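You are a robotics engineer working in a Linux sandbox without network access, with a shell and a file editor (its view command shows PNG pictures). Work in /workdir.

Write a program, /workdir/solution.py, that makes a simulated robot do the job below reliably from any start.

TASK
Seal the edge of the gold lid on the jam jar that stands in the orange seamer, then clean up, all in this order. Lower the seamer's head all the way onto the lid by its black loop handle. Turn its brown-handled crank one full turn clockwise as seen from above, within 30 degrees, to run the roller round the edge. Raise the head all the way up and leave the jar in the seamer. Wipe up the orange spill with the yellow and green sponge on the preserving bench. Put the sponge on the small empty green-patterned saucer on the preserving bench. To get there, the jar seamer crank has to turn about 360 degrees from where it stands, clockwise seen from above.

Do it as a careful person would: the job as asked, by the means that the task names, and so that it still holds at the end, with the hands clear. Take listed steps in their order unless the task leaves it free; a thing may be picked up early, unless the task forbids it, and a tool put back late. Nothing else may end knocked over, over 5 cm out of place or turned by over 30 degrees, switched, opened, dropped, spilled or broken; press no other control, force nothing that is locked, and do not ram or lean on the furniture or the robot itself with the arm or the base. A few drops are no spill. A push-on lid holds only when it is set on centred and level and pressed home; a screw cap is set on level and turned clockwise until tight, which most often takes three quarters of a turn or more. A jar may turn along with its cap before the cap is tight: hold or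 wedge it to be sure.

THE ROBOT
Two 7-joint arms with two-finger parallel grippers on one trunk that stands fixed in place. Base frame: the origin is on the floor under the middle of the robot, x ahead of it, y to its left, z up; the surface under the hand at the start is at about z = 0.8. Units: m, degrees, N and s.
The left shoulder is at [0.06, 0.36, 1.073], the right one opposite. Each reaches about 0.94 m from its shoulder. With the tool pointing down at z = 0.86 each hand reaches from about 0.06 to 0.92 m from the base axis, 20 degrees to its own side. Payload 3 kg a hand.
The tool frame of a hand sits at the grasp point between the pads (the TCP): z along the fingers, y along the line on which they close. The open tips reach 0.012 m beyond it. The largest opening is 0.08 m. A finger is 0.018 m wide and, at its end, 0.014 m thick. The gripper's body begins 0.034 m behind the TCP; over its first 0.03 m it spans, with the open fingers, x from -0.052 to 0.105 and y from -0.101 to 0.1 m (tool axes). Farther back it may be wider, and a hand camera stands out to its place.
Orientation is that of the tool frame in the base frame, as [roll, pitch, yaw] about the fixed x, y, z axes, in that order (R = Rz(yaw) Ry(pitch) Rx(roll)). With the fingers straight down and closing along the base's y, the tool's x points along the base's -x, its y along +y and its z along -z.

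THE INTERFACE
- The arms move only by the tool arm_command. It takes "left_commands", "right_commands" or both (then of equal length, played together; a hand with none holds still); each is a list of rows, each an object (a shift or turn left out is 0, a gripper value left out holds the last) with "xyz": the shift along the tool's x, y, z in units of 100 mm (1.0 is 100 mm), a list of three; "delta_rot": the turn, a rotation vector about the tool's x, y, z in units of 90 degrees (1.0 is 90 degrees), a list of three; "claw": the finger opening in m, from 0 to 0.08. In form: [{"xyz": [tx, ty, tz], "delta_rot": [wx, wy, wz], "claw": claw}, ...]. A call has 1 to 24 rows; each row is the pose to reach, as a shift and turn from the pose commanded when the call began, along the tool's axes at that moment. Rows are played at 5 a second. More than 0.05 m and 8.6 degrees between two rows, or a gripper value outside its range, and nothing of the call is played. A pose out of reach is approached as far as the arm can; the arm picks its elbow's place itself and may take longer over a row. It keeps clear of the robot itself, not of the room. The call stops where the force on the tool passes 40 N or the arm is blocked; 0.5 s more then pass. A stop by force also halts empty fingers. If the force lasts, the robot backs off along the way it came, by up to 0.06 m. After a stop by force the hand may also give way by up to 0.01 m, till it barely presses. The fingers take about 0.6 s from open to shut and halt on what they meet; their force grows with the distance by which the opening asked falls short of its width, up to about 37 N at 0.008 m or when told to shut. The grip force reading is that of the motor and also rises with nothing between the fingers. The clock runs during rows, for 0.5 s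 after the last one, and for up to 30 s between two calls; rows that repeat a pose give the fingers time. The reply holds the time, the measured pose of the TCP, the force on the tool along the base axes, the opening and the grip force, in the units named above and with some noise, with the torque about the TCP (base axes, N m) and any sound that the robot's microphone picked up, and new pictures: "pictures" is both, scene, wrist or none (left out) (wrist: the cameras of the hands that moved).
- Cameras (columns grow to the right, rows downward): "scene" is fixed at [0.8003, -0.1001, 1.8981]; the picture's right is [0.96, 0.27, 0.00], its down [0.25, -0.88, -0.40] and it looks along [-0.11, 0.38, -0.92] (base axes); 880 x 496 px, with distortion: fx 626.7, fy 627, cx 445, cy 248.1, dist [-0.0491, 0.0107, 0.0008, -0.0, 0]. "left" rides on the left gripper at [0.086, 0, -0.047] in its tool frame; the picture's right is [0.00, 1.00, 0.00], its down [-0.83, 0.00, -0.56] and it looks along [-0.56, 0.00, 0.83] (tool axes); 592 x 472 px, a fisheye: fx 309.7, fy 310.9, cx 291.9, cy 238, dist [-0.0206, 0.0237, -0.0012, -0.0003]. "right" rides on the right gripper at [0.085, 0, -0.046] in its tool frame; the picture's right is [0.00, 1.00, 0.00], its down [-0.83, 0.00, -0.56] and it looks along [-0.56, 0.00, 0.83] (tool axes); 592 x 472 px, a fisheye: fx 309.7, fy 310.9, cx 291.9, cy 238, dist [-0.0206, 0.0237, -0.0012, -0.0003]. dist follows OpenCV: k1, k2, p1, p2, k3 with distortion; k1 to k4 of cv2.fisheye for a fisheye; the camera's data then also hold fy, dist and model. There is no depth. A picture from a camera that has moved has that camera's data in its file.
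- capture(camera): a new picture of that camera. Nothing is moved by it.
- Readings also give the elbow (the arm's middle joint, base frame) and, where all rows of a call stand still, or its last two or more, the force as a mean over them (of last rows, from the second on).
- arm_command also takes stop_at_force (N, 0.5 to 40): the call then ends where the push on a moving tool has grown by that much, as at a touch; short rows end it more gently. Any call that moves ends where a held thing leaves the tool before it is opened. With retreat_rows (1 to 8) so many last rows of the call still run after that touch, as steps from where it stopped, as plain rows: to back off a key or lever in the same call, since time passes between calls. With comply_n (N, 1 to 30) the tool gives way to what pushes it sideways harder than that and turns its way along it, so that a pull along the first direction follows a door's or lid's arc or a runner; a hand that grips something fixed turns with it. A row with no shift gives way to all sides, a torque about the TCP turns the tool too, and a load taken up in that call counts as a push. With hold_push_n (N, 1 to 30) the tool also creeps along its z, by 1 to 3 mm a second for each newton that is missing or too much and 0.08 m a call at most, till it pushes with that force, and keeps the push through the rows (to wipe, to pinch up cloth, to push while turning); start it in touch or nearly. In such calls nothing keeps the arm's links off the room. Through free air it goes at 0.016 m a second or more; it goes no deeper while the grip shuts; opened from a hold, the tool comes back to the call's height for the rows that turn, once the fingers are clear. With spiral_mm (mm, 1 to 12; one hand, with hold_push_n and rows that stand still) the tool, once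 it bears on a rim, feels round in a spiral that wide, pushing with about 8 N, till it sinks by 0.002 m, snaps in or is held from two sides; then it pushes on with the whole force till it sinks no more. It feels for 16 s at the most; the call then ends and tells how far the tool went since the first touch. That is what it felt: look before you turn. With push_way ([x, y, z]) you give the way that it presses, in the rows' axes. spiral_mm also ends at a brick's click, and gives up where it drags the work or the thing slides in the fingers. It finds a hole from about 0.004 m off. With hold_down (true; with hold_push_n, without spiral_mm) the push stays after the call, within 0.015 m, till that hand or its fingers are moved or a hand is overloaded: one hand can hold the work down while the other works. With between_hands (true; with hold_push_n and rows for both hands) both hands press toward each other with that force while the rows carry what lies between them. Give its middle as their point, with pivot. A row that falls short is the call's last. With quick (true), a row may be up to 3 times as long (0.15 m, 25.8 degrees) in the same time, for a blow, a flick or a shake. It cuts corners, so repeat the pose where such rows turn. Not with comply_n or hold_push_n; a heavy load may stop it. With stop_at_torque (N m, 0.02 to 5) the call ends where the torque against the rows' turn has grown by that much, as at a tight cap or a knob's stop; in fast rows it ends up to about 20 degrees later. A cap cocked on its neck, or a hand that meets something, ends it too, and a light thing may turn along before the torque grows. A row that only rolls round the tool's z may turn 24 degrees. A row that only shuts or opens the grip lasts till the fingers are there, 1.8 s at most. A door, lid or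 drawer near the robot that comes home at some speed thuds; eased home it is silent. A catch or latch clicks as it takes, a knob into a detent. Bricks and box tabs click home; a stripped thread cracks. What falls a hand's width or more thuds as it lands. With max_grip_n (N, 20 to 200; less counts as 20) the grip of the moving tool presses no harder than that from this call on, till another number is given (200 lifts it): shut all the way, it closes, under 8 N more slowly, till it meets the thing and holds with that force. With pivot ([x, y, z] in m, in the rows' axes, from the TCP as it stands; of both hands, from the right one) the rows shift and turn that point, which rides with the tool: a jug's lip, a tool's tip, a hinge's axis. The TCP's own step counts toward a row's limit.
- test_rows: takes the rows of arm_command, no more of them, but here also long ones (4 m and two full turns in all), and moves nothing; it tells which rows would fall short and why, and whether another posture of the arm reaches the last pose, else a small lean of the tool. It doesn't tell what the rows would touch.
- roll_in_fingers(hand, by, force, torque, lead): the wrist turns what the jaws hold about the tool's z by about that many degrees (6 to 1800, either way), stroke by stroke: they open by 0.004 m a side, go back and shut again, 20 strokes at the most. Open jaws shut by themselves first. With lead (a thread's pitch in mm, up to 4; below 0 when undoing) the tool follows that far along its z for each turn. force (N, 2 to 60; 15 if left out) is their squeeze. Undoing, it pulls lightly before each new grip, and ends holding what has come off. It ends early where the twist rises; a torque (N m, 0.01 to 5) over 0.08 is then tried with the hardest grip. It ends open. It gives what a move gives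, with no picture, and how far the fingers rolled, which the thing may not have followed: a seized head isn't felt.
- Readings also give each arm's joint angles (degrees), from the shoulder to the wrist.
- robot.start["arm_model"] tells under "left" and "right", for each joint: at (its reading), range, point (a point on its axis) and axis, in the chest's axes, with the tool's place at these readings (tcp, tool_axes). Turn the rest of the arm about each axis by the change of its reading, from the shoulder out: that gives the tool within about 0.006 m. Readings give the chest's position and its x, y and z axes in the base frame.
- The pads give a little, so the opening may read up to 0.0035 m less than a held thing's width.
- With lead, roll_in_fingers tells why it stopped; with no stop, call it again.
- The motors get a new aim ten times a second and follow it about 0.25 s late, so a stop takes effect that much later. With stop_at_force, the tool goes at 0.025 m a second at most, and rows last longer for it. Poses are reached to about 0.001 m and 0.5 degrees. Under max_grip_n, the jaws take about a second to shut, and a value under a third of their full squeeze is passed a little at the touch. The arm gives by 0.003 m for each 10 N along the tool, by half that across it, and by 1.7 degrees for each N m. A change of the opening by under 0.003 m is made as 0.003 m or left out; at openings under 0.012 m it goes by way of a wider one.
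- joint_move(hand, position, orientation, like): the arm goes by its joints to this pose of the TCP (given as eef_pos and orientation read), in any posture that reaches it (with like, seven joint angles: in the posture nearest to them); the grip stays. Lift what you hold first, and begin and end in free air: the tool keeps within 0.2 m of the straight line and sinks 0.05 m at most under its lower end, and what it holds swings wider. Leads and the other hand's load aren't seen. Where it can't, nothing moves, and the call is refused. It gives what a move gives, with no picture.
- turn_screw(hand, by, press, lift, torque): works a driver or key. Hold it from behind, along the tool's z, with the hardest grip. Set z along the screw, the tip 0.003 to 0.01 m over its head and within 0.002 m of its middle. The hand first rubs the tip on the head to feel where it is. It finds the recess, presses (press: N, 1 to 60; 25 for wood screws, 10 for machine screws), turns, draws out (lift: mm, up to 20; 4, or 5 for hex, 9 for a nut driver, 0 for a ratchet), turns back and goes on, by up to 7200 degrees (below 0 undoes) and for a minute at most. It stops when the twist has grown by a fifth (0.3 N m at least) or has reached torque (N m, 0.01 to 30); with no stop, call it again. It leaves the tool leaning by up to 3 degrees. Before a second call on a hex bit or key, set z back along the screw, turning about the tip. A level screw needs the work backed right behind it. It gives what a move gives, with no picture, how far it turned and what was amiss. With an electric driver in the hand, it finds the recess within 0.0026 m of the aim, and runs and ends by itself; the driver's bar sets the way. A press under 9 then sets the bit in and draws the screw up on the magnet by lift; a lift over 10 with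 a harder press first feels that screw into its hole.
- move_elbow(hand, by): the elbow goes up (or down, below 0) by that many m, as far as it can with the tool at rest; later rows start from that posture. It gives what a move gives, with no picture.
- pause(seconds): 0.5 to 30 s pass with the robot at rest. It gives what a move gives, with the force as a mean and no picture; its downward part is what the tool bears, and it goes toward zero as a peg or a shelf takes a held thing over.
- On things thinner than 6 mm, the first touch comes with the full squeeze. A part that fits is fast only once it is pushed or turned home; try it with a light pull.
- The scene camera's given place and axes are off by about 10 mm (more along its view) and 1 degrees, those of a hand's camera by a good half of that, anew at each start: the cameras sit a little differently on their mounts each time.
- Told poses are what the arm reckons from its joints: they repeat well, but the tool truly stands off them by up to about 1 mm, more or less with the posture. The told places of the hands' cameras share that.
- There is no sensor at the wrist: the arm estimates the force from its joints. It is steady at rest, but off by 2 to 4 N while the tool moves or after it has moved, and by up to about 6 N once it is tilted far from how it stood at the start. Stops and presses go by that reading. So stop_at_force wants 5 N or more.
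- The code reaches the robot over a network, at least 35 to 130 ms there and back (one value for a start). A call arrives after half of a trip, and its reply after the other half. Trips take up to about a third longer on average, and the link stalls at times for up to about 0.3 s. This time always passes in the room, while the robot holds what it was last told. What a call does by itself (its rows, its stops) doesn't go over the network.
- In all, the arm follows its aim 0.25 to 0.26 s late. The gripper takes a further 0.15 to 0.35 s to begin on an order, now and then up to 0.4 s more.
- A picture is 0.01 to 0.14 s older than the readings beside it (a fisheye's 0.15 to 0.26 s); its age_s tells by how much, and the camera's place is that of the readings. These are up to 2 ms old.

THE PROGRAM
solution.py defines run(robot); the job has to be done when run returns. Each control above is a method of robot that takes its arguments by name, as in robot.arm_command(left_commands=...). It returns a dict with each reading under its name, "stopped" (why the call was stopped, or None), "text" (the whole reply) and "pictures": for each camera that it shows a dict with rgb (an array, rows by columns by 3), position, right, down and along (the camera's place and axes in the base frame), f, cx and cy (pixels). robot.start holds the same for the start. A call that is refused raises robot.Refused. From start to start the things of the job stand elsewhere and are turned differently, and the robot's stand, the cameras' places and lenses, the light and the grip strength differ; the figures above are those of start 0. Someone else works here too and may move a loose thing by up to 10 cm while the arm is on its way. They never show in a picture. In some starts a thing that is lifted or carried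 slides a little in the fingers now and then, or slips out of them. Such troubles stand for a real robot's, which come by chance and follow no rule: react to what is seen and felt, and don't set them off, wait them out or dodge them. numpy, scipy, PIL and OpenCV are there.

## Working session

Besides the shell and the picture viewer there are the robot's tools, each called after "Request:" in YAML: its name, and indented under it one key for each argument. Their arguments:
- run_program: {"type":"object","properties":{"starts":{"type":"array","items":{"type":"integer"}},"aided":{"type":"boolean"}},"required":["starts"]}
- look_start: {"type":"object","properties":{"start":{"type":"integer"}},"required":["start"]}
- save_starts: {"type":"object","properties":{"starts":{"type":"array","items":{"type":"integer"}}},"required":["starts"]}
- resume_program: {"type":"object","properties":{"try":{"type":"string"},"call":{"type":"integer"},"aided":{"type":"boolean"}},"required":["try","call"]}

Start 0 reads:
t: 0.0
left_eef_pos: [0.4299, 0.3151, 1.303]
left_orientation: [179.9, 0.0, -180.0]
left_ft_force: [0.0, 0.0, 0.0]
left_torque: [0.0, 0.0, 0.0]
left_width: 0.08
left_grasp_force: 0.1
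left_joint angles: [0.6, -30.5, 4.3, 114.3, 2.1, 96.1, 4.5]
left_elbow: [-0.029, 0.3549, 1.3871]
right_eef_pos: [0.4838, -0.0349, 1.2825]
right_orientation: [-180.0, 0.0, -180.0]
right_ft_force: [0.0, 0.0, 0.0]
right_torque: [0.0, 0.0, 0.0]
right_width: 0.08
right_grasp_force: 0.0
right_joint angles: [32.3, -3.1, 4.9, 91.0, 0.3, 92.1, 37.3]
right_elbow: [0.1108, -0.3191, 1.3929]
chest position: [-0.0001, 0.0, 1.0729]
chest axes: [[1.0, 0.0, 0.0], [0.0, 1.0, 0.0], [0.0, 0.0, 1.0]]
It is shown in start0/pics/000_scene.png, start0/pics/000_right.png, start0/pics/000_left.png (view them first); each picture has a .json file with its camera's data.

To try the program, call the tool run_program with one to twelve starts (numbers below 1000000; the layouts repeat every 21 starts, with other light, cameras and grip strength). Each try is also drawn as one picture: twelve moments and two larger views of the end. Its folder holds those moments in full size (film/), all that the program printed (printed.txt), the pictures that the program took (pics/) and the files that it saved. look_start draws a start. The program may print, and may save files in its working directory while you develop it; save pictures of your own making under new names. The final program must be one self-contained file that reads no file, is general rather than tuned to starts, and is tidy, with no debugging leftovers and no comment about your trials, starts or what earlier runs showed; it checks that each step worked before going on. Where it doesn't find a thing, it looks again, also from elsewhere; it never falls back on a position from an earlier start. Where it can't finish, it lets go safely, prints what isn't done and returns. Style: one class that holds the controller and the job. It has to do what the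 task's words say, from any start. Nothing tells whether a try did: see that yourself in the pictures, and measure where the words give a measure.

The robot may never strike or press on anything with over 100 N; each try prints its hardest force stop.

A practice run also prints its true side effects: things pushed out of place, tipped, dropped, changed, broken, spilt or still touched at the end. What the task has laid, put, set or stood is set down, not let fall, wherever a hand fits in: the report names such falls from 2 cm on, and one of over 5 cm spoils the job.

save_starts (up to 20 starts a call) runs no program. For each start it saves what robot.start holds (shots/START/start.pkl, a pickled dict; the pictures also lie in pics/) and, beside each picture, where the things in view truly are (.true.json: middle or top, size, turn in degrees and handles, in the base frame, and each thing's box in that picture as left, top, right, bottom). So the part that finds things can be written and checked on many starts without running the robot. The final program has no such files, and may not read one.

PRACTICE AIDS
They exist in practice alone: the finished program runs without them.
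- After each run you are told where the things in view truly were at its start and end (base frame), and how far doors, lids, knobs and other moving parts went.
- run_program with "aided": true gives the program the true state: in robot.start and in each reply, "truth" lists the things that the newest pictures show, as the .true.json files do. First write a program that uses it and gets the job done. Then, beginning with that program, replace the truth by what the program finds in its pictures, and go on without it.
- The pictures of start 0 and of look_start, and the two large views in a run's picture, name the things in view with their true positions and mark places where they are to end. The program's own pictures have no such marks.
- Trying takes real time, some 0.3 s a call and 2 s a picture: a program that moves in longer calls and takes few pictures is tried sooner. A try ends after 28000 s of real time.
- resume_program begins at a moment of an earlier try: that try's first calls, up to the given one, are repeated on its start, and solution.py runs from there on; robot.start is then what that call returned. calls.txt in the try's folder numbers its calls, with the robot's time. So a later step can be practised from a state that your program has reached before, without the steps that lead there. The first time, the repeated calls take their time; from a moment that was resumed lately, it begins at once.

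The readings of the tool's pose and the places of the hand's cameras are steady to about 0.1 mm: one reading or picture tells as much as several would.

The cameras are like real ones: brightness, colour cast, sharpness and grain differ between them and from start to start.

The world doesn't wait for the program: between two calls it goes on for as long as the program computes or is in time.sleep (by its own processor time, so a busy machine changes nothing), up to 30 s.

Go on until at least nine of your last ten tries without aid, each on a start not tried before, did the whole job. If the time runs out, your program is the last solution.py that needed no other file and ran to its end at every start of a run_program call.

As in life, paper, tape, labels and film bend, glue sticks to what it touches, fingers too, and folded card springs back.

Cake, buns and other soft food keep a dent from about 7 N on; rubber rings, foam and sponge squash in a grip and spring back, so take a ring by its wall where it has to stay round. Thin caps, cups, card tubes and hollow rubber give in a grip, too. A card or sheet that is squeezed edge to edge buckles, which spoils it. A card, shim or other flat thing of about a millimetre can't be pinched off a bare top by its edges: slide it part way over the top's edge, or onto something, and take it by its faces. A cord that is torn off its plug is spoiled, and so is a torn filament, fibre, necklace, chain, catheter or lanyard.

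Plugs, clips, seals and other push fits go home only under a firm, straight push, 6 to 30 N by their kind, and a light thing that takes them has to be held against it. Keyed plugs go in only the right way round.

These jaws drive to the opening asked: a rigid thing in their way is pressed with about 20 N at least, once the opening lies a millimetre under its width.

```bash
cd /workdir; ls -laR . | head -50; cat start0/pics/*.json; nproc; python3 --version
```

```text
.:
total 16
drwxr-xr-x  4 agent agent 4096 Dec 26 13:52 .
drwxr-xr-x 22 root  root  4096 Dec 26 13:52 ..
drwxr-xr-x  2 agent agent 4096 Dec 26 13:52 pics
drwxr-xr-x  3 agent agent 4096 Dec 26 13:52 start0

./pics:
total 8
drwxr-xr-x 2 agent agent 4096 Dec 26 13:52 .
drwxr-xr-x 4 agent agent 4096 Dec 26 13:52 ..

./start0:
total 12
drwxr-xr-x 3 agent agent 4096 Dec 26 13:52 .
drwxr-xr-x 4 agent agent 4096 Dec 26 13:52 ..
drwxr-xr-x 2 agent agent 4096 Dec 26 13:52 pics

./start0/pics:
total 1508
drwxr-xr-x 2 agent agent   4096 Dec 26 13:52 .
drwxr-xr-x 3 agent agent   4096 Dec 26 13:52 ..
-rw-r--r-- 1 agent agent    274 Jan  1  1970 000_left.json
-rw-r--r-- 1 agent agent 411065 Jan  1  1970 000_left.png
-rw-r--r-- 1 agent agent    271 Jan  1  1970 000_right.json
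-rw-r--r-- 1 agent agent 417991 Jan  1  1970 000_right.png
-rw-r--r-- 1 agent agent    274 Jan  1  1970 000_scene.json
-rw-r--r-- 1 agent agent 687798 Jan  1  1970 000_scene.png
{"position": [0.3439, 0.3144, 1.3502], "right": [0.0017, 1.0, 0.0005], "down": [0.8259, -0.0016, 0.5638], "along": [0.5638, -0.0005, -0.8259], "f": 309.7, "cx": 291.9, "cy": 238.0, "fy": 310.9, "dist": [-0.0206, 0.0237, -0.0012, -0.0003], "model": "fisheye", "age_s": 0.175}{"position": [0.3988, -0.0349, 1.3285], "right": [0.0002, 1.0, 0.0003], "down": [0.8263, -0.0004, 0.5633], "along": [0.5633, 0.0, -0.8263], "f": 309.7, "cx": 291.9, "cy": 238.0, "fy": 310.9, "dist": [-0.0206, 0.0237, -0.0012, -0.0003], "model": "fisheye", "age_s": 0.249}{"position": [0.8003, -0.1001, 1.8981], "right": [0.9635, 0.2676, 0.0], "down": [0.2454, -0.8838, -0.3982], "along": [-0.1066, 0.3837, -0.9173], "f": 626.7, "cx": 445.0, "cy": 248.1, "fy": 627.0, "dist": [-0.0491, 0.0107, 0.0008, -0.0, 0], "model": "radial", "age_s": 0.045}2
Python 3.13.15
```

View /workdir/start0/pics/000_scene.png

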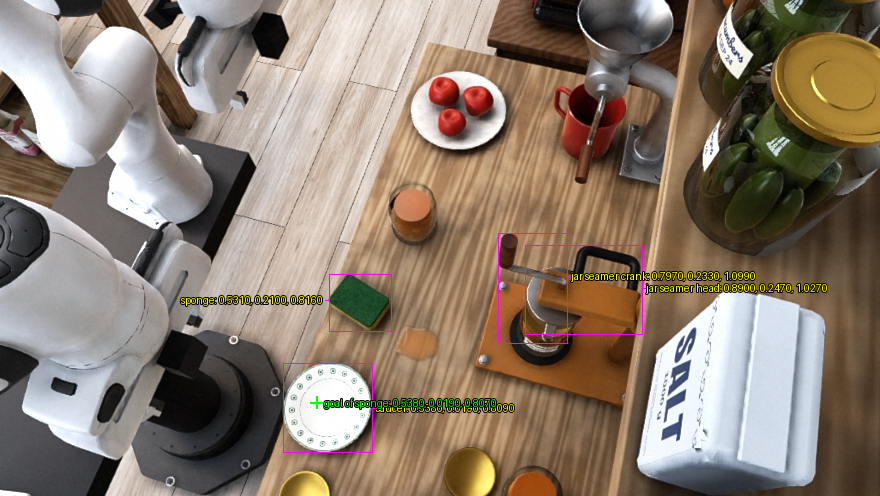

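View /workdir/start0/pics/000_right.png

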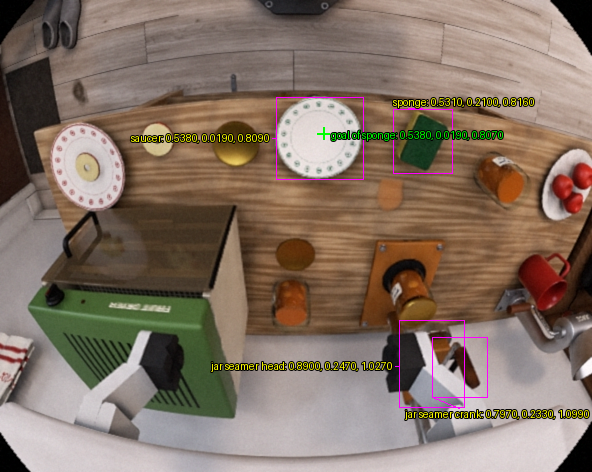

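View /workdir/start0/pics/000_left.png

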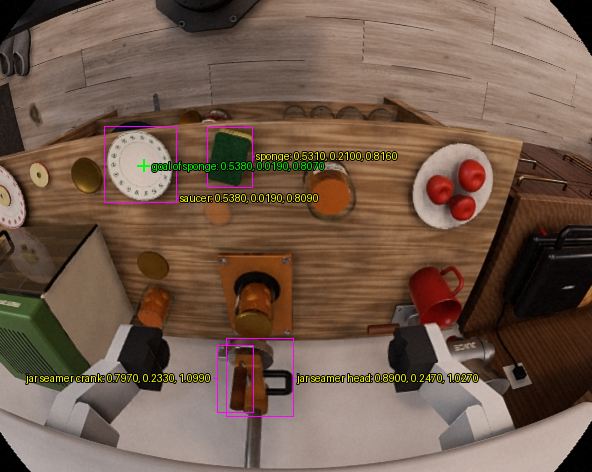

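Request:
save_starts:
  starts: [0,1,2,3,4,5,6,7,8,9,10,11,12,13]

```text
shots/0: start.pkl, pics/000_scene.true.json, pics/000_right.true.json, pics/000_left.true.json
shots/1: start.pkl, pics/000_scene.true.json, pics/000_right.true.json, pics/000_left.true.json
shots/2: start.pkl, pics/000_scene.true.json, pics/000_right.true.json, pics/000_left.true.json
shots/3: start.pkl, pics/000_scene.true.json, pics/000_right.true.json, pics/000_left.true.json
shots/4: start.pkl, pics/000_scene.true.json, pics/000_right.true.json, pics/000_left.true.json
shots/5: start.pkl, pics/000_scene.true.json, pics/000_right.true.json, pics/000_left.true.json
shots/6: start.pkl, pics/000_scene.true.json, pics/000_right.true.json, pics/000_left.true.json
shots/7: start.pkl, pics/000_scene.true.json, pics/000_right.true.json, pics/000_left.true.json
shots/8: start.pkl, pics/000_scene.true.json, pics/000_right.true.json, pics/000_left.true.json
shots/9: start.pkl, pics/000_scene.true.json, pics/000_right.true.json, pics/000_left.true.json
shots/10: start.pkl, pics/000_scene.true.json, pics/000_right.true.json, pics/000_left.true.json
shots/11: start.pkl, pics/000_scene.true.json, pics/000_right.true.json, pics/000_left.true.json
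shots/12: start.pkl, pics/000_scene.true.json, pics/000_right.true.json, pics/000_left.true.json
shots/13: start.pkl, pics/000_scene.true.json, pics/000_right.true.json, pics/000_left.true.json
```

```bash
cd /workdir; ls -R shots/0; for f in shots/0/pics/*.true.json; do echo $f; cat $f; echo; done; python3 -c "
import pickle
d=pickle.load(open('shots/0/start.pkl','rb'))
for k,v in d.items():
    if k=='pictures':
        for c,p in v.items():
            print(c,{a:(b if a!='rgb' else b.shape) for a,b in p.items()})
    else: print(k,repr(v))
"
```

```text
shots/0:
pics
start.pkl

shots/0/pics:
000_left.json
000_left.png
000_left.true.json
000_right.json
000_right.png
000_right.true.json
000_scene.json
000_scene.png
000_scene.true.json
shots/0/pics/000_left.true.json
{"time_s": 0.0, "things": [{"name": "jar seamer head", "centre": [0.89, 0.247, 1.027], "handles": [[0.92, 0.315, 1.037]], "moves": "slides", "axis": [0.0, 0.0, -1.0], "now": 0.04, "shut_open": [0.0, 0.106], "box": [226, 338, 293, 416]}, {"name": "jar seamer crank", "centre": [0.797, 0.233, 1.099], "handles": [[0.775, 0.24, 1.129]], "moves": "turns", "axis": [0.0, 0.0, -1.0], "pivot": [0.86, 0.24, 1.052], "now": 0.0, "shut_open": [0.0, 360.0], "box": [217, 345, 253, 412]}, {"name": "sponge", "centre": [0.531, 0.21, 0.816], "corners": [[0.497, 0.252, 0.803], [0.479, 0.195, 0.803], [0.565, 0.168, 0.803], [0.583, 0.225, 0.803]], "top_z": 0.832, "box": [207, 127, 252, 187]}, {"name": "saucer", "centre": [0.538, 0.019, 0.809], "size": [0.15, 0.143, 0.019], "yaw": -98.0, "tilt": 0, "foot_top_z": [0.8, 0.819], "box": [104, 126, 176, 202]}]}
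shots/0/pics/000_right.true.json
{"time_s": 0.0, "things": [{"name": "jar seamer head", "centre": [0.89, 0.247, 1.027], "handles": [[0.92, 0.315, 1.037]], "moves": "slides", "axis": [0.0, 0.0, -1.0], "now": 0.04, "shut_open": [0.0, 0.106], "box": [399, 320, 464, 407]}, {"name": "jar seamer crank", "centre": [0.797, 0.233, 1.099], "handles": [[0.775, 0.24, 1.129]], "moves": "turns", "axis": [0.0, 0.0, -1.0], "pivot": [0.86, 0.24, 1.052], "now": 0.0, "shut_open": [0.0, 360.0], "box": [432, 337, 487, 397]}, {"name": "sponge", "centre": [0.531, 0.21, 0.816], "corners": [[0.497, 0.252, 0.803], [0.479, 0.195, 0.803], [0.565, 0.168, 0.803], [0.583, 0.225, 0.803]], "top_z": 0.832, "box": [393, 109, 452, 173]}, {"name": "saucer", "centre": [0.538, 0.019, 0.809], "size": [0.15, 0.143, 0.019], "yaw": -98.0, "tilt": 0, "foot_top_z": [0.8, 0.819], "box": [276, 97, 363, 179]}]}
shots/0/pics/000_scene.true.json
{"time_s": 0.0, "things": [{"name": "jar seamer head", "centre": [0.89, 0.247, 1.027], "handles": [[0.92, 0.315, 1.037]], "moves": "slides", "axis": [0.0, 0.0, -1.0], "now": 0.04, "shut_open": [0.0, 0.106], "box": [525, 245, 642, 334]}, {"name": "jar seamer crank", "centre": [0.797, 0.233, 1.099], "handles": [[0.775, 0.24, 1.129]], "moves": "turns", "axis": [0.0, 0.0, -1.0], "pivot": [0.86, 0.24, 1.052], "now": 0.0, "shut_open": [0.0, 360.0], "box": [498, 233, 567, 343]}, {"name": "sponge", "centre": [0.531, 0.21, 0.816], "corners": [[0.497, 0.252, 0.803], [0.479, 0.195, 0.803], [0.565, 0.168, 0.803], [0.583, 0.225, 0.803]], "top_z": 0.832, "box": [329, 274, 391, 331]}, {"name": "saucer", "centre": [0.538, 0.019, 0.809], "size": [0.15, 0.143, 0.019], "yaw": -98.0, "tilt": 0, "foot_top_z": [0.8, 0.819], "box": [283, 363, 372, 452]}]}
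stopped None
text 't: 0.0\nleft_eef_pos: [0.4299, 0.3151, 1.303]\nleft_orientation: [179.9, 0.0, -180.0]\nleft_ft_force: [0.0, 0.0, 0.0]\nleft_torque: [0.0, 0.0, 0.0]\nleft_width: 0.08\nleft_grasp_force: 0.1\nleft_joint angles: [0.6, -30.5, 4.3, 114.3, 2.1, 96.1, 4.5]\nleft_elbow: [-0.029, 0.3549, 1.3871]\nright_eef_pos: [0.4838, -0.0349, 1.2825]\nright_orientation: [-180.0, 0.0, -180.0]\nright_ft_force: [0.0, 0.0, 0.0]\nright_torque: [0.0, 0.0, 0.0]\nright_width: 0.08\nright_grasp_force: 0.0\nright_joint angles: [32.3, -3.1, 4.9, 91.0, 0.3, 92.1, 37.3]\nright_elbow: [0.1108, -0.3191, 1.3929]\nchest position: [-0.0001, 0.0, 1.0729]\nchest axes: [[1.0, 0.0, 0.0], [0.0, 1.0, 0.0], [0.0, 0.0, 1.0]]'
t 0.0
left_eef_pos [0.4299, 0.3151, 1.303]
left_orientation [179.9, 0.0, -180.0]
left_ft_force [0.0, 0.0, 0.0]
left_torque [0.0, 0.0, 0.0]
left_width 0.08
left_grasp_force 0.1
left_joint angles [0.6, -30.5, 4.3, 114.3, 2.1, 96.1, 4.5]
left_elbow [-0.029, 0.3549, 1.3871]
right_eef_pos [0.4838, -0.0349, 1.2825]
right_orientation [-180.0, 0.0, -180.0]
right_ft_force [0.0, 0.0, 0.0]
right_torque [0.0, 0.0, 0.0]
right_width 0.08
right_grasp_force 0.0
right_joint angles [32.3, -3.1, 4.9, 91.0, 0.3, 92.1, 37.3]
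right_elbow [0.1108, -0.3191, 1.3929]
chest position [-0.0001, 0.0, 1.0729]
chest axes [[1.0, 0.0, 0.0], [0.0, 1.0, 0.0], [0.0, 0.0, 1.0]]
scene {'position': array([ 0.8003, -0.1001,  1.8981]), 'right': array([0.9635, 0.2676, 0.    ]), 'down': array([ 0.2454, -0.8838, -0.3982]), 'along': array([-0.1066,  0.3837, -0.9173]), 'f': 626.7, 'cx': 445.0, 'cy': 248.1, 'fy': 627.0, 'dist': array([-0.0491,  0.0107,  0.0008, -0.    ,  0.    ]), 'model': 'radial', 'age_s': 0.045, 'rgb': (496, 880, 3)}
right {'position': array([ 0.3988, -0.0349,  1.3285]), 'right': array([2.e-04, 1.e+00, 3.e-04]), 'down': array([ 8.263e-01, -4.000e-04,  5.633e-01]), 'along': array([ 0.5633,  0.    , -0.8263]), 'f': 309.7, 'cx': 291.9, 'cy': 238.0, 'fy': 310.9, 'dist': array([-0.0206,  0.0237, -0.0012, -0.0003]), 'model': 'fisheye', 'age_s': 0.249, 'rgb': (472, 592, 3)}
left {'position': array([0.3439, 0.3144, 1.3502]), 'right': array([1.7e-03, 1.0e+00, 5.0e-04]), 'down': array([ 0.8259, -0.0016,  0.5638]), 'along': array([ 5.638e-01, -5.000e-04, -8.259e-01]), 'f': 309.7, 'cx': 291.9, 'cy': 238.0, 'fy': 310.9, 'dist': array([-0.0206,  0.0237, -0.0012, -0.0003]), 'model': 'fisheye', 'age_s': 0.175, 'rgb': (472, 592, 3)}
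arm_model {'left': {'at': [0.57, -30.47, 4.31, 114.26, 2.14, 96.11, 4.47], 'range': [[-164.0, 164.0], [-99.0, 99.0], [-164.0, 164.0], [6.0, 174.0], [-164.0, 164.0], [-33.0, 179.0], [-209.0, 119.0]], 'point': [[0.06, 0.36, 0.0], [0.06, 0.36, 0.0], [-0.1002, 0.3616, 0.2724], [-0.0294, 0.3547, 0.3141], [0.3422, 0.3221, 0.437], [0.3422, 0.3221, 0.437], [0.43, 0.3153, 0.3301]], 'axis': [[0.0, 0.0, -1.0], [0.01, 1.0, 0.0], [0.507, -0.0051, -0.8619], [0.0747, 0.9965, 0.0381], [-0.9912, 0.0784, -0.1068], [0.0788, 0.9969, 0.0009], [-0.0003, -0.0009, 1.0]], 'slides': [False, False, False, False, False, False, False], 'tcp': [0.43, 0.3154, 0.2301], 'tool_axes': [[-1.0, 0.0009, -0.0003], [0.0009, 1.0, 0.0009], [0.0003, 0.0009, -1.0]]}, 'right': {'at': [32.34, -3.08, 4.94, 91.0, 0.3, 92.06, 37.29], 'range': [[-164.0, 164.0], [-99.0, 99.0], [-164.0, 164.0], [6.0, 174.0], [-164.0, 164.0], [-33.0, 179.0], [-209.0, 119.0]], 'point': [[0.06, -0.36, 0.0], [0.06, -0.36, 0.0], [0.0456, -0.3691, 0.3155], [0.1112, -0.3192, 0.32], [0.4139, -0.0882, 0.4163], [0.4139, -0.0882, 0.4163], [0.4839, -0.0348, 0.3093]], 'axis': [[0.0, 0.0, 1.0], [-0.535, 0.8449, 0.0], [-0.0454, -0.0288, 0.9986], [-0.6057, 0.7957, -0.0046], [0.7951, 0.6054, 0.0361], [-0.6058, 0.7956, 0.0006], [-0.0002, 0.0006, -1.0]], 'slides': [False, False, False, False, False, False, False], 'tcp': [0.4839, -0.0348, 0.2093], 'tool_axes': [[-1.0, 0.0, 0.0002], [0.0, 1.0, 0.0006], [-0.0002, 0.0006, -1.0]]}}
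```

Request:
save_starts:
  starts: [14,15,16,17,18,19,20]

```text
shots/14: start.pkl, pics/000_scene.true.json, pics/000_right.true.json, pics/000_left.true.json
shots/15: start.pkl, pics/000_scene.true.json, pics/000_right.true.json, pics/000_left.true.json
shots/16: start.pkl, pics/000_scene.true.json, pics/000_right.true.json, pics/000_left.true.json
shots/17: start.pkl, pics/000_scene.true.json, pics/000_right.true.json, pics/000_left.true.json
shots/18: start.pkl, pics/000_scene.true.json, pics/000_right.true.json, pics/000_left.true.json
shots/19: start.pkl, pics/000_scene.true.json, pics/000_right.true.json, pics/000_left.true.json
shots/20: start.pkl, pics/000_scene.true.json, pics/000_right.true.json, pics/000_left.true.json
```

```bash
cd /workdir; mkdir -p v; cat > mont.py <<'EOF'
import sys
from PIL import Image, ImageDraw
def mont(files, out, cols=2, scale=1.0, labels=None):
    ims=[Image.open(f).convert('RGB') if isinstance(f,str) else Image.fromarray(f) for f in files]
    w=int(max(i.width for i in ims)*scale); h=int(max(i.height for i in ims)*scale)
    rows=(len(ims)+cols-1)//cols
    M=Image.new('RGB',(w*cols,h*rows))
    for k,i in enumerate(ims):
        i=i.resize((int(i.width*scale),int(i.height*scale)),Image.LANCZOS)
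        ImageDraw.Draw(i).text((4,4),labels[k] if labels else str(files[k])[-40:],fill=(255,0,255))
        M.paste(i,((k%cols)*w,(k//cols)*h))
    M.save(out)
if __name__=='__main__':
    mont(sys.argv[4:],sys.argv[1],int(sys.argv[2]),float(sys.argv[3]))
EOF
python3 mont.py v/a.png 2 1 shots/{0,1,2,3,4,5}/pics/000_scene.png; python3 mont.py v/b.png 2 1 shots/{6,7,8,9,10,11,12,13}/pics/000_scene.png
```

```text
(no output)
```

View /workdir/v/a.png

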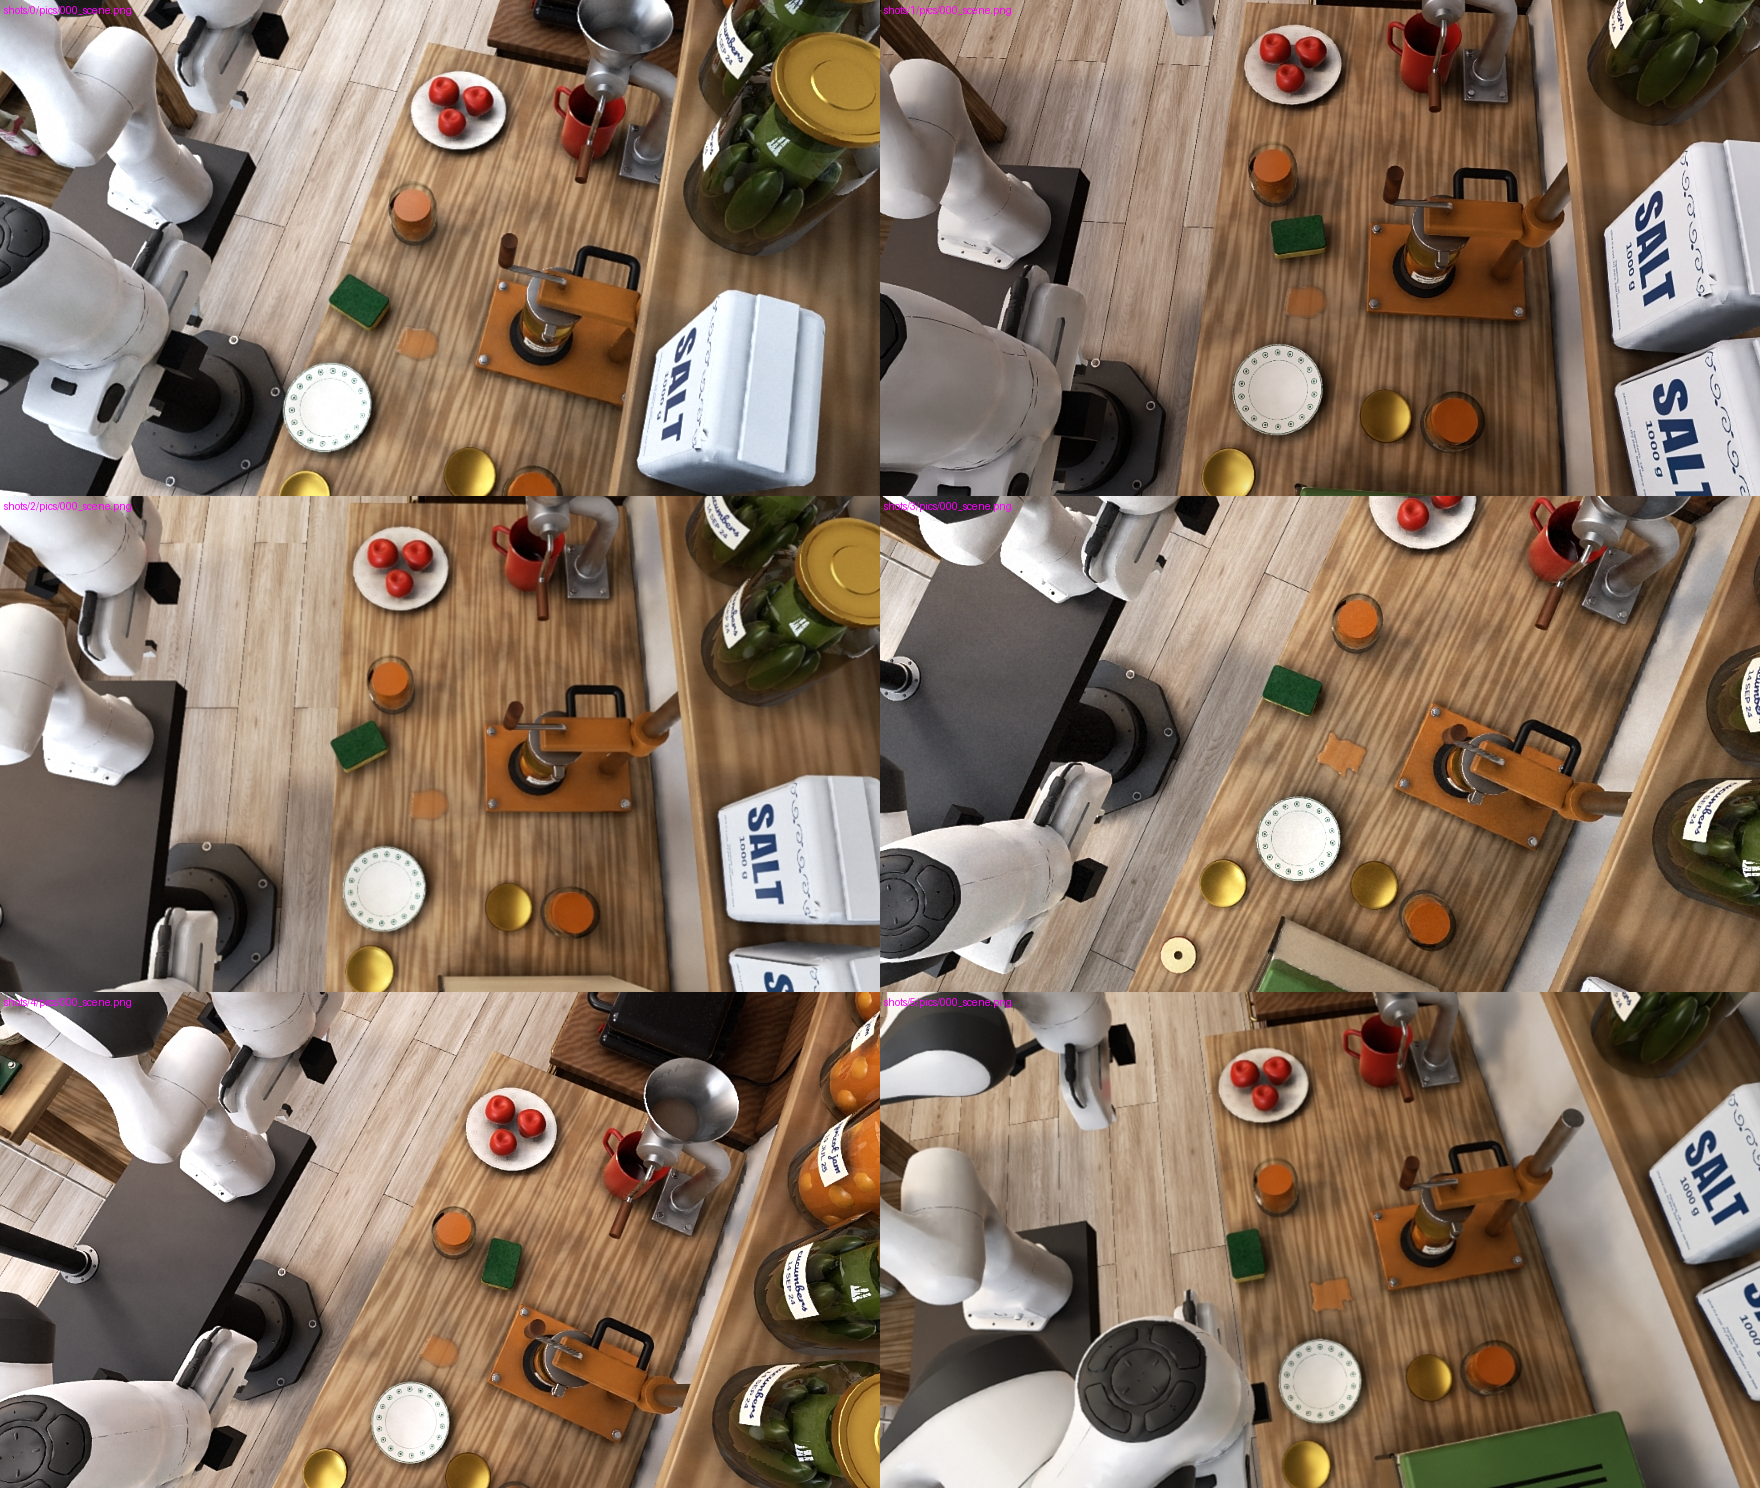

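View /workdir/v/b.png

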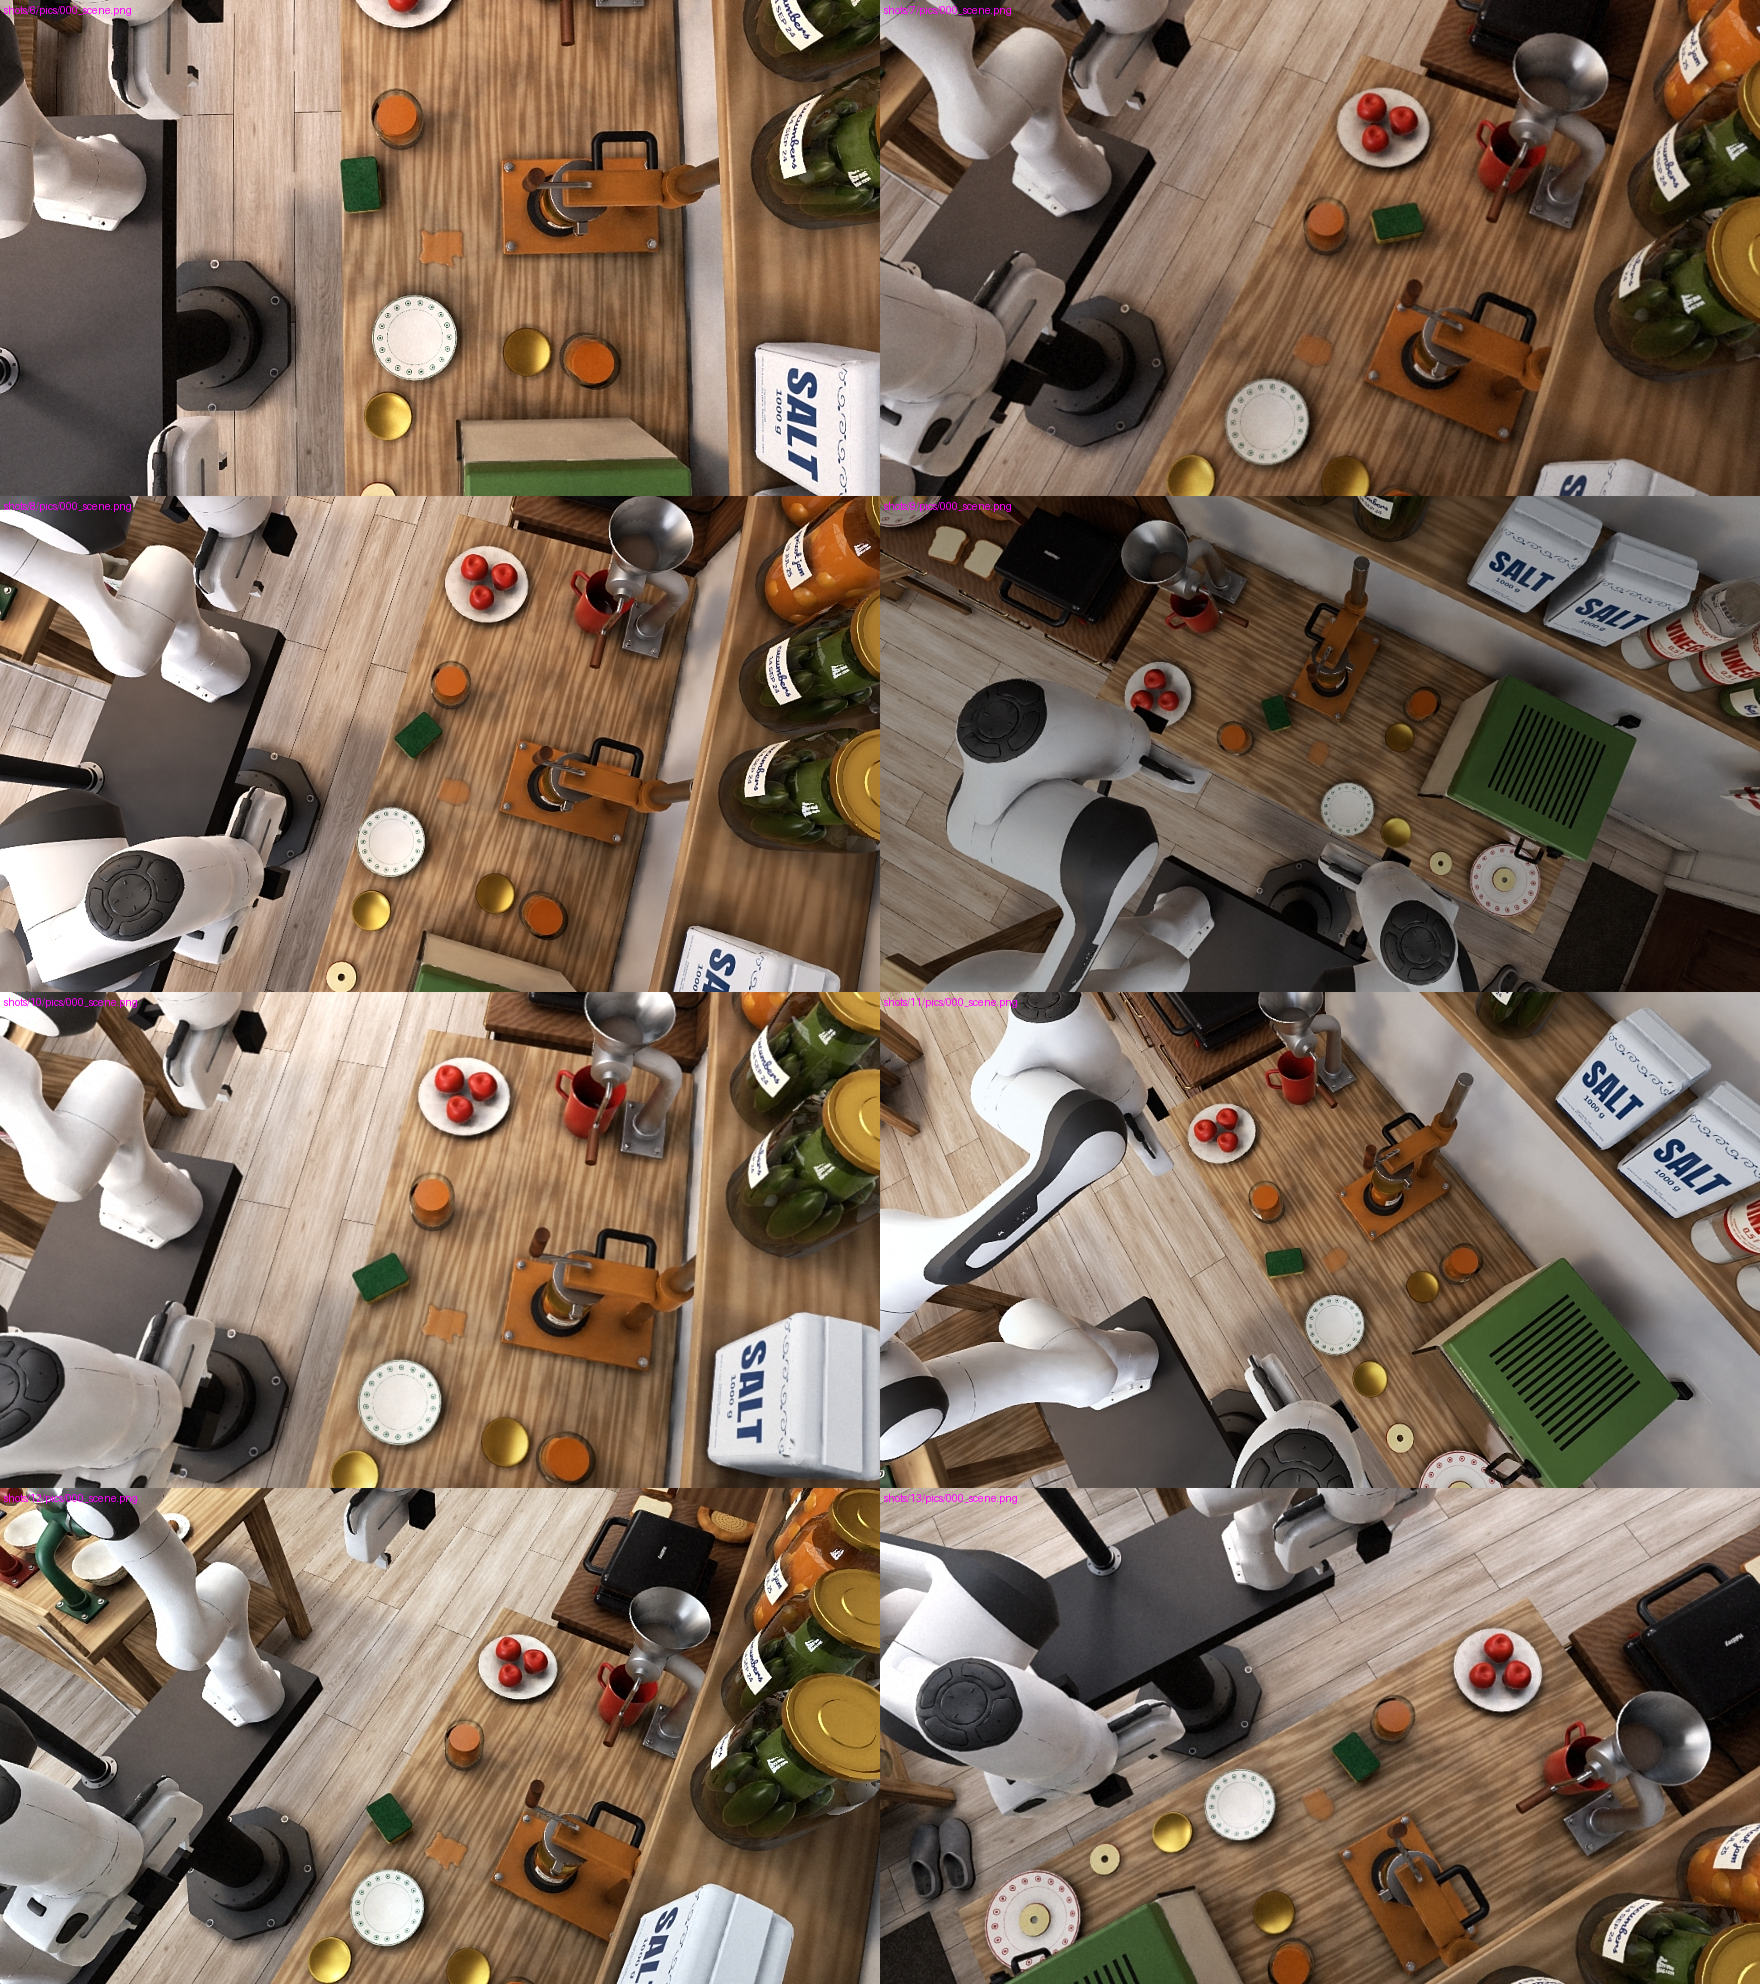

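```bash
cd /workdir; cat > tab.py <<'EOF'
import json,pickle,numpy as np
for s in range(21):
    T={}
    for c in ['scene','left','right']:
        for t in json.load(open(f'shots/{s}/pics/000_{c}.true.json'))['things']: T[t['name']]=t
    d=pickle.load(open(f'shots/{s}/start.pkl','rb'))
    h=T.get('jar seamer head');c=T.get('jar seamer crank');sp=T.get('sponge');sa=T.get('saucer')
    print(s,'head',h['centre'],h['handles'],h['now'],h['shut_open'],'crank',c['handles'],c['pivot'],c['now'],'\n   sponge',sp['centre'],sp['top_z'],'saucer',sa['centre'],sa['size'],sa['foot_top_z'],'L',d['left_eef_pos'],'R',d['right_eef_pos'], 'cam',d['pictures']['scene']['position'], set(T)-{'jar seamer head','jar seamer crank','sponge','saucer'})
EOF
python3 tab.py; python3 mont.py v/a.png 3 1 shots/{0,1,2,3,4,5,6,7,8}/pics/000_left.png;  python3 mont.py v/b.png 2 1 shots/{14,15,16,17,18,19,20}/pics/000_scene.png
```

```text
0 head [0.89, 0.247, 1.027] [[0.92, 0.315, 1.037]] 0.04 [0.0, 0.106] crank [[0.775, 0.24, 1.129]] [0.86, 0.24, 1.052] 0.0 
   sponge [0.531, 0.21, 0.816] 0.832 saucer [0.538, 0.019, 0.809] [0.15, 0.143, 0.019] [0.8, 0.819] L [0.4299, 0.3151, 1.303] R [0.4838, -0.0349, 1.2825] cam [ 0.8003 -0.1001  1.8981] set()
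1 head [0.89, 0.297, 1.027] [[0.92, 0.365, 1.037]] 0.04 [0.0, 0.106] crank [[0.775, 0.29, 1.129]] [0.86, 0.29, 1.052] 0.0 
   sponge [0.632, 0.336, 0.816] 0.832 saucer [0.618, 0.062, 0.809] [0.15, 0.143, 0.019] [0.8, 0.819] L [0.5514, 0.4179, 1.332] R [0.4824, -0.0524, 1.3225] cam [ 0.7219 -0.0952  1.868 ] {'cucumbers jar', 'fruit dryer dial'}
2 head [0.94, 0.297, 1.027] [[0.97, 0.365, 1.037]] 0.04 [0.0, 0.106] crank [[0.825, 0.29, 1.129]] [0.91, 0.29, 1.052] 0.0 
   sponge [0.569, 0.329, 0.816] 0.832 saucer [0.623, 0.063, 0.809] [0.15, 0.143, 0.019] [0.8, 0.819] L [0.3749, 0.3672, 1.2924] R [0.4785, -0.0793, 1.2724] cam [0.7067 0.0194 1.9505] {'fruit dryer dial'}
3 head [0.94, 0.297, 1.027] [[0.97, 0.365, 1.037]] 0.04 [0.0, 0.106] crank [[0.825, 0.29, 1.129]] [0.91, 0.29, 1.052] 0.0 
   sponge [0.571, 0.289, 0.816] 0.832 saucer [0.691, 0.051, 0.809] [0.15, 0.143, 0.019] [0.8, 0.819] L [0.4535, 0.3401, 1.3501] R [0.4847, -0.0178, 1.2839] cam [0.7128 0.1593 1.9531] set()
4 head [0.89, 0.247, 1.027] [[0.92, 0.315, 1.037]] 0.04 [0.0, 0.106] crank [[0.775, 0.24, 1.129]] [0.86, 0.24, 1.052] 0.0 
   sponge [0.692, 0.381, 0.816] 0.832 saucer [0.658, 0.024, 0.809] [0.15, 0.143, 0.019] [0.8, 0.819] L [0.3816, 0.3698, 1.3315] R [0.4842, -0.0283, 1.305] cam [0.7133 0.1175 1.9242] set()
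5 head [0.89, 0.297, 1.027] [[0.92, 0.365, 1.037]] 0.04 [0.0, 0.106] crank [[0.775, 0.29, 1.129]] [0.86, 0.29, 1.052] 0.0 
   sponge [0.5, 0.323, 0.816] 0.832 saucer [0.6, 0.06, 0.809] [0.15, 0.143, 0.019] [0.8, 0.819] L [0.38, 0.4239, 1.2651] R [0.484, -0.0228, 1.2858] cam [ 0.5648 -0.0864  1.9049] {'fruit dryer dial'}
6 head [0.94, 0.297, 1.027] [[0.97, 0.365, 1.037]] 0.04 [0.0, 0.106] crank [[0.825, 0.29, 1.129]] [0.91, 0.29, 1.052] 0.0 
   sponge [0.559, 0.333, 0.816] 0.832 saucer [0.65, 0.06, 0.809] [0.15, 0.143, 0.019] [0.8, 0.819] L [0.4695, 0.4093, 1.3611] R [0.4818, -0.0567, 1.3203] cam [0.7188 0.1727 1.9543] {'fruit dryer dial'}
7 head [0.94, 0.297, 1.027] [[0.97, 0.365, 1.037]] 0.04 [0.0, 0.106] crank [[0.825, 0.29, 1.129]] [0.91, 0.29, 1.052] 0.0 
   sponge [0.751, 0.519, 0.816] 0.832 saucer [0.68, 0.066, 0.809] [0.15, 0.143, 0.019] [0.8, 0.819] L [0.4382, 0.3634, 1.3276] R [0.4851, -0.0128, 1.3045] cam [0.8083 0.0296 1.9058] set()
8 head [0.94, 0.297, 1.027] [[0.97, 0.365, 1.037]] 0.04 [0.0, 0.106] crank [[0.825, 0.29, 1.129]] [0.91, 0.29, 1.052] 0.0 
   sponge [0.59, 0.317, 0.816] 0.832 saucer [0.599, 0.074, 0.809] [0.15, 0.143, 0.019] [0.8, 0.819] L [0.3808, 0.4071, 1.3379] R [0.4849, 0.0132, 1.2612] cam [0.718  0.1341 1.9508] set()
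9 head [0.89, 0.297, 1.027] [[0.92, 0.365, 1.037]] 0.04 [0.0, 0.106] crank [[0.775, 0.29, 1.129]] [0.86, 0.29, 1.052] 0.0 
   sponge [0.698, 0.379, 0.816] 0.832 saucer [0.547, 0.074, 0.809] [0.15, 0.143, 0.019] [0.8, 0.819] L [0.5051, 0.4039, 1.3679] R [0.4854, 0.0143, 1.2875] cam [0.5798 0.1507 1.9328] set()
10 head [0.94, 0.297, 1.027] [[0.97, 0.365, 1.037]] 0.04 [0.0, 0.106] crank [[0.825, 0.29, 1.129]] [0.91, 0.29, 1.052] 0.0 
   sponge [0.562, 0.278, 0.816] 0.832 saucer [0.65, 0.06, 0.809] [0.15, 0.143, 0.019] [0.8, 0.819] L [0.3939, 0.3889, 1.3054] R [0.483, -0.046, 1.2979] cam [ 0.7479 -0.0303  1.9281] {'fruit dryer dial'}
11 head [0.89, 0.347, 1.027] [[0.92, 0.415, 1.037]] 0.04 [0.0, 0.106] crank [[0.775, 0.34, 1.129]] [0.86, 0.34, 1.052] 0.0 
   sponge [0.533, 0.333, 0.816] 0.832 saucer [0.552, 0.128, 0.809] [0.15, 0.143, 0.019] [0.8, 0.819] L [0.4257, 0.5166, 1.2849] R [0.41, -0.007, 1.3555] cam [0.4569 0.0473 1.9099] set()
12 head [0.94, 0.297, 1.027] [[0.97, 0.365, 1.037]] 0.04 [0.0, 0.106] crank [[0.825, 0.29, 1.129]] [0.91, 0.29, 1.052] 0.0 
   sponge [0.56, 0.222, 0.816] 0.832 saucer [0.65, 0.06, 0.809] [0.15, 0.143, 0.019] [0.8, 0.819] L [0.5023, 0.4641, 1.3686] R [0.4768, -0.0879, 1.2818] cam [ 0.8381 -0.03    1.9041] {'fruit dryer dial'}
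13 head [0.89, 0.247, 1.027] [[0.92, 0.315, 1.037]] 0.04 [0.0, 0.106] crank [[0.775, 0.24, 1.129]] [0.86, 0.24, 1.052] 0.0 
   sponge [0.606, 0.288, 0.816] 0.832 saucer [0.571, 0.024, 0.809] [0.15, 0.143, 0.019] [0.8, 0.819] L [0.4369, 0.3505, 1.3295] R [0.5348, -0.043, 1.2865] cam [0.759  0.1255 1.9207] {'fruit dryer dial'}
14 head [0.89, 0.247, 1.027] [[0.92, 0.315, 1.037]] 0.04 [0.0, 0.106] crank [[0.775, 0.24, 1.129]] [0.86, 0.24, 1.052] 0.0 
   sponge [0.595, 0.277, 0.816] 0.832 saucer [0.543, 0.027, 0.809] [0.15, 0.143, 0.019] [0.8, 0.819] L [0.4832, 0.4332, 1.2721] R [0.551, -0.0829, 1.2731] cam [0.3614 0.0624 1.8902] {'salt bag', 'open apricot jam jar', 'fruit dryer door', 'fruit dryer dial'}
15 head [0.89, 0.247, 1.027] [[0.92, 0.315, 1.037]] 0.04 [0.0, 0.106] crank [[0.775, 0.24, 1.129]] [0.86, 0.24, 1.052] 0.0 
   sponge [0.675, 0.302, 0.816] 0.832 saucer [0.6, 0.01, 0.809] [0.15, 0.143, 0.019] [0.8, 0.819] L [0.4603, 0.39, 1.3012] R [0.4797, -0.0744, 1.3368] cam [0.635  0.0358 1.9112] set()
16 head [0.94, 0.297, 1.027] [[0.97, 0.365, 1.037]] 0.04 [0.0, 0.106] crank [[0.825, 0.29, 1.129]] [0.91, 0.29, 1.052] 0.0 
   sponge [0.569, 0.223, 0.816] 0.832 saucer [0.615, 0.075, 0.809] [0.15, 0.143, 0.019] [0.8, 0.819] L [0.5234, 0.4237, 1.2688] R [0.4107, 0.0047, 1.3475] cam [0.6958 0.1344 1.9425] {'open apricot jam jar'}
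17 head [0.94, 0.297, 1.027] [[0.97, 0.365, 1.037]] 0.04 [0.0, 0.106] crank [[0.825, 0.29, 1.129]] [0.91, 0.29, 1.052] 0.0 
   sponge [0.555, 0.345, 0.816] 0.832 saucer [0.65, 0.06, 0.809] [0.15, 0.143, 0.019] [0.8, 0.819] L [0.4024, 0.4113, 1.3578] R [0.4104, -0.0037, 1.3568] cam [ 0.7519 -0.0241  1.9186] set()
18 head [0.94, 0.297, 1.027] [[0.97, 0.365, 1.037]] 0.04 [0.0, 0.106] crank [[0.825, 0.29, 1.129]] [0.91, 0.29, 1.052] 0.0 
   sponge [0.742, 0.393, 0.816] 0.832 saucer [0.576, 0.112, 0.809] [0.15, 0.143, 0.019] [0.8, 0.819] L [0.4438, 0.3821, 1.2857] R [0.409, -0.0295, 1.3437] cam [ 0.6515 -0.0304  1.9183] set()
19 head [0.94, 0.297, 1.027] [[0.97, 0.365, 1.037]] 0.04 [0.0, 0.106] crank [[0.825, 0.29, 1.129]] [0.91, 0.29, 1.052] 0.0 
   sponge [0.594, 0.321, 0.816] 0.832 saucer [0.65, 0.06, 0.809] [0.15, 0.143, 0.019] [0.8, 0.819] L [0.4219, 0.3595, 1.3437] R [0.4814, -0.0584, 1.3324] cam [0.8823 0.1096 1.923 ] set()
20 head [0.89, 0.247, 1.027] [[0.92, 0.315, 1.037]] 0.04 [0.0, 0.106] crank [[0.775, 0.24, 1.129]] [0.86, 0.24, 1.052] 0.0 
   sponge [0.716, 0.368, 0.816] 0.832 saucer [0.637, 0.029, 0.809] [0.15, 0.143, 0.019] [0.8, 0.819] L [0.4994, 0.4524, 1.3683] R [0.5576, -0.0507, 1.2622] cam [0.7127 0.4682 1.8882] {'fruit dryer door', 'fruit dryer dial'}
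```

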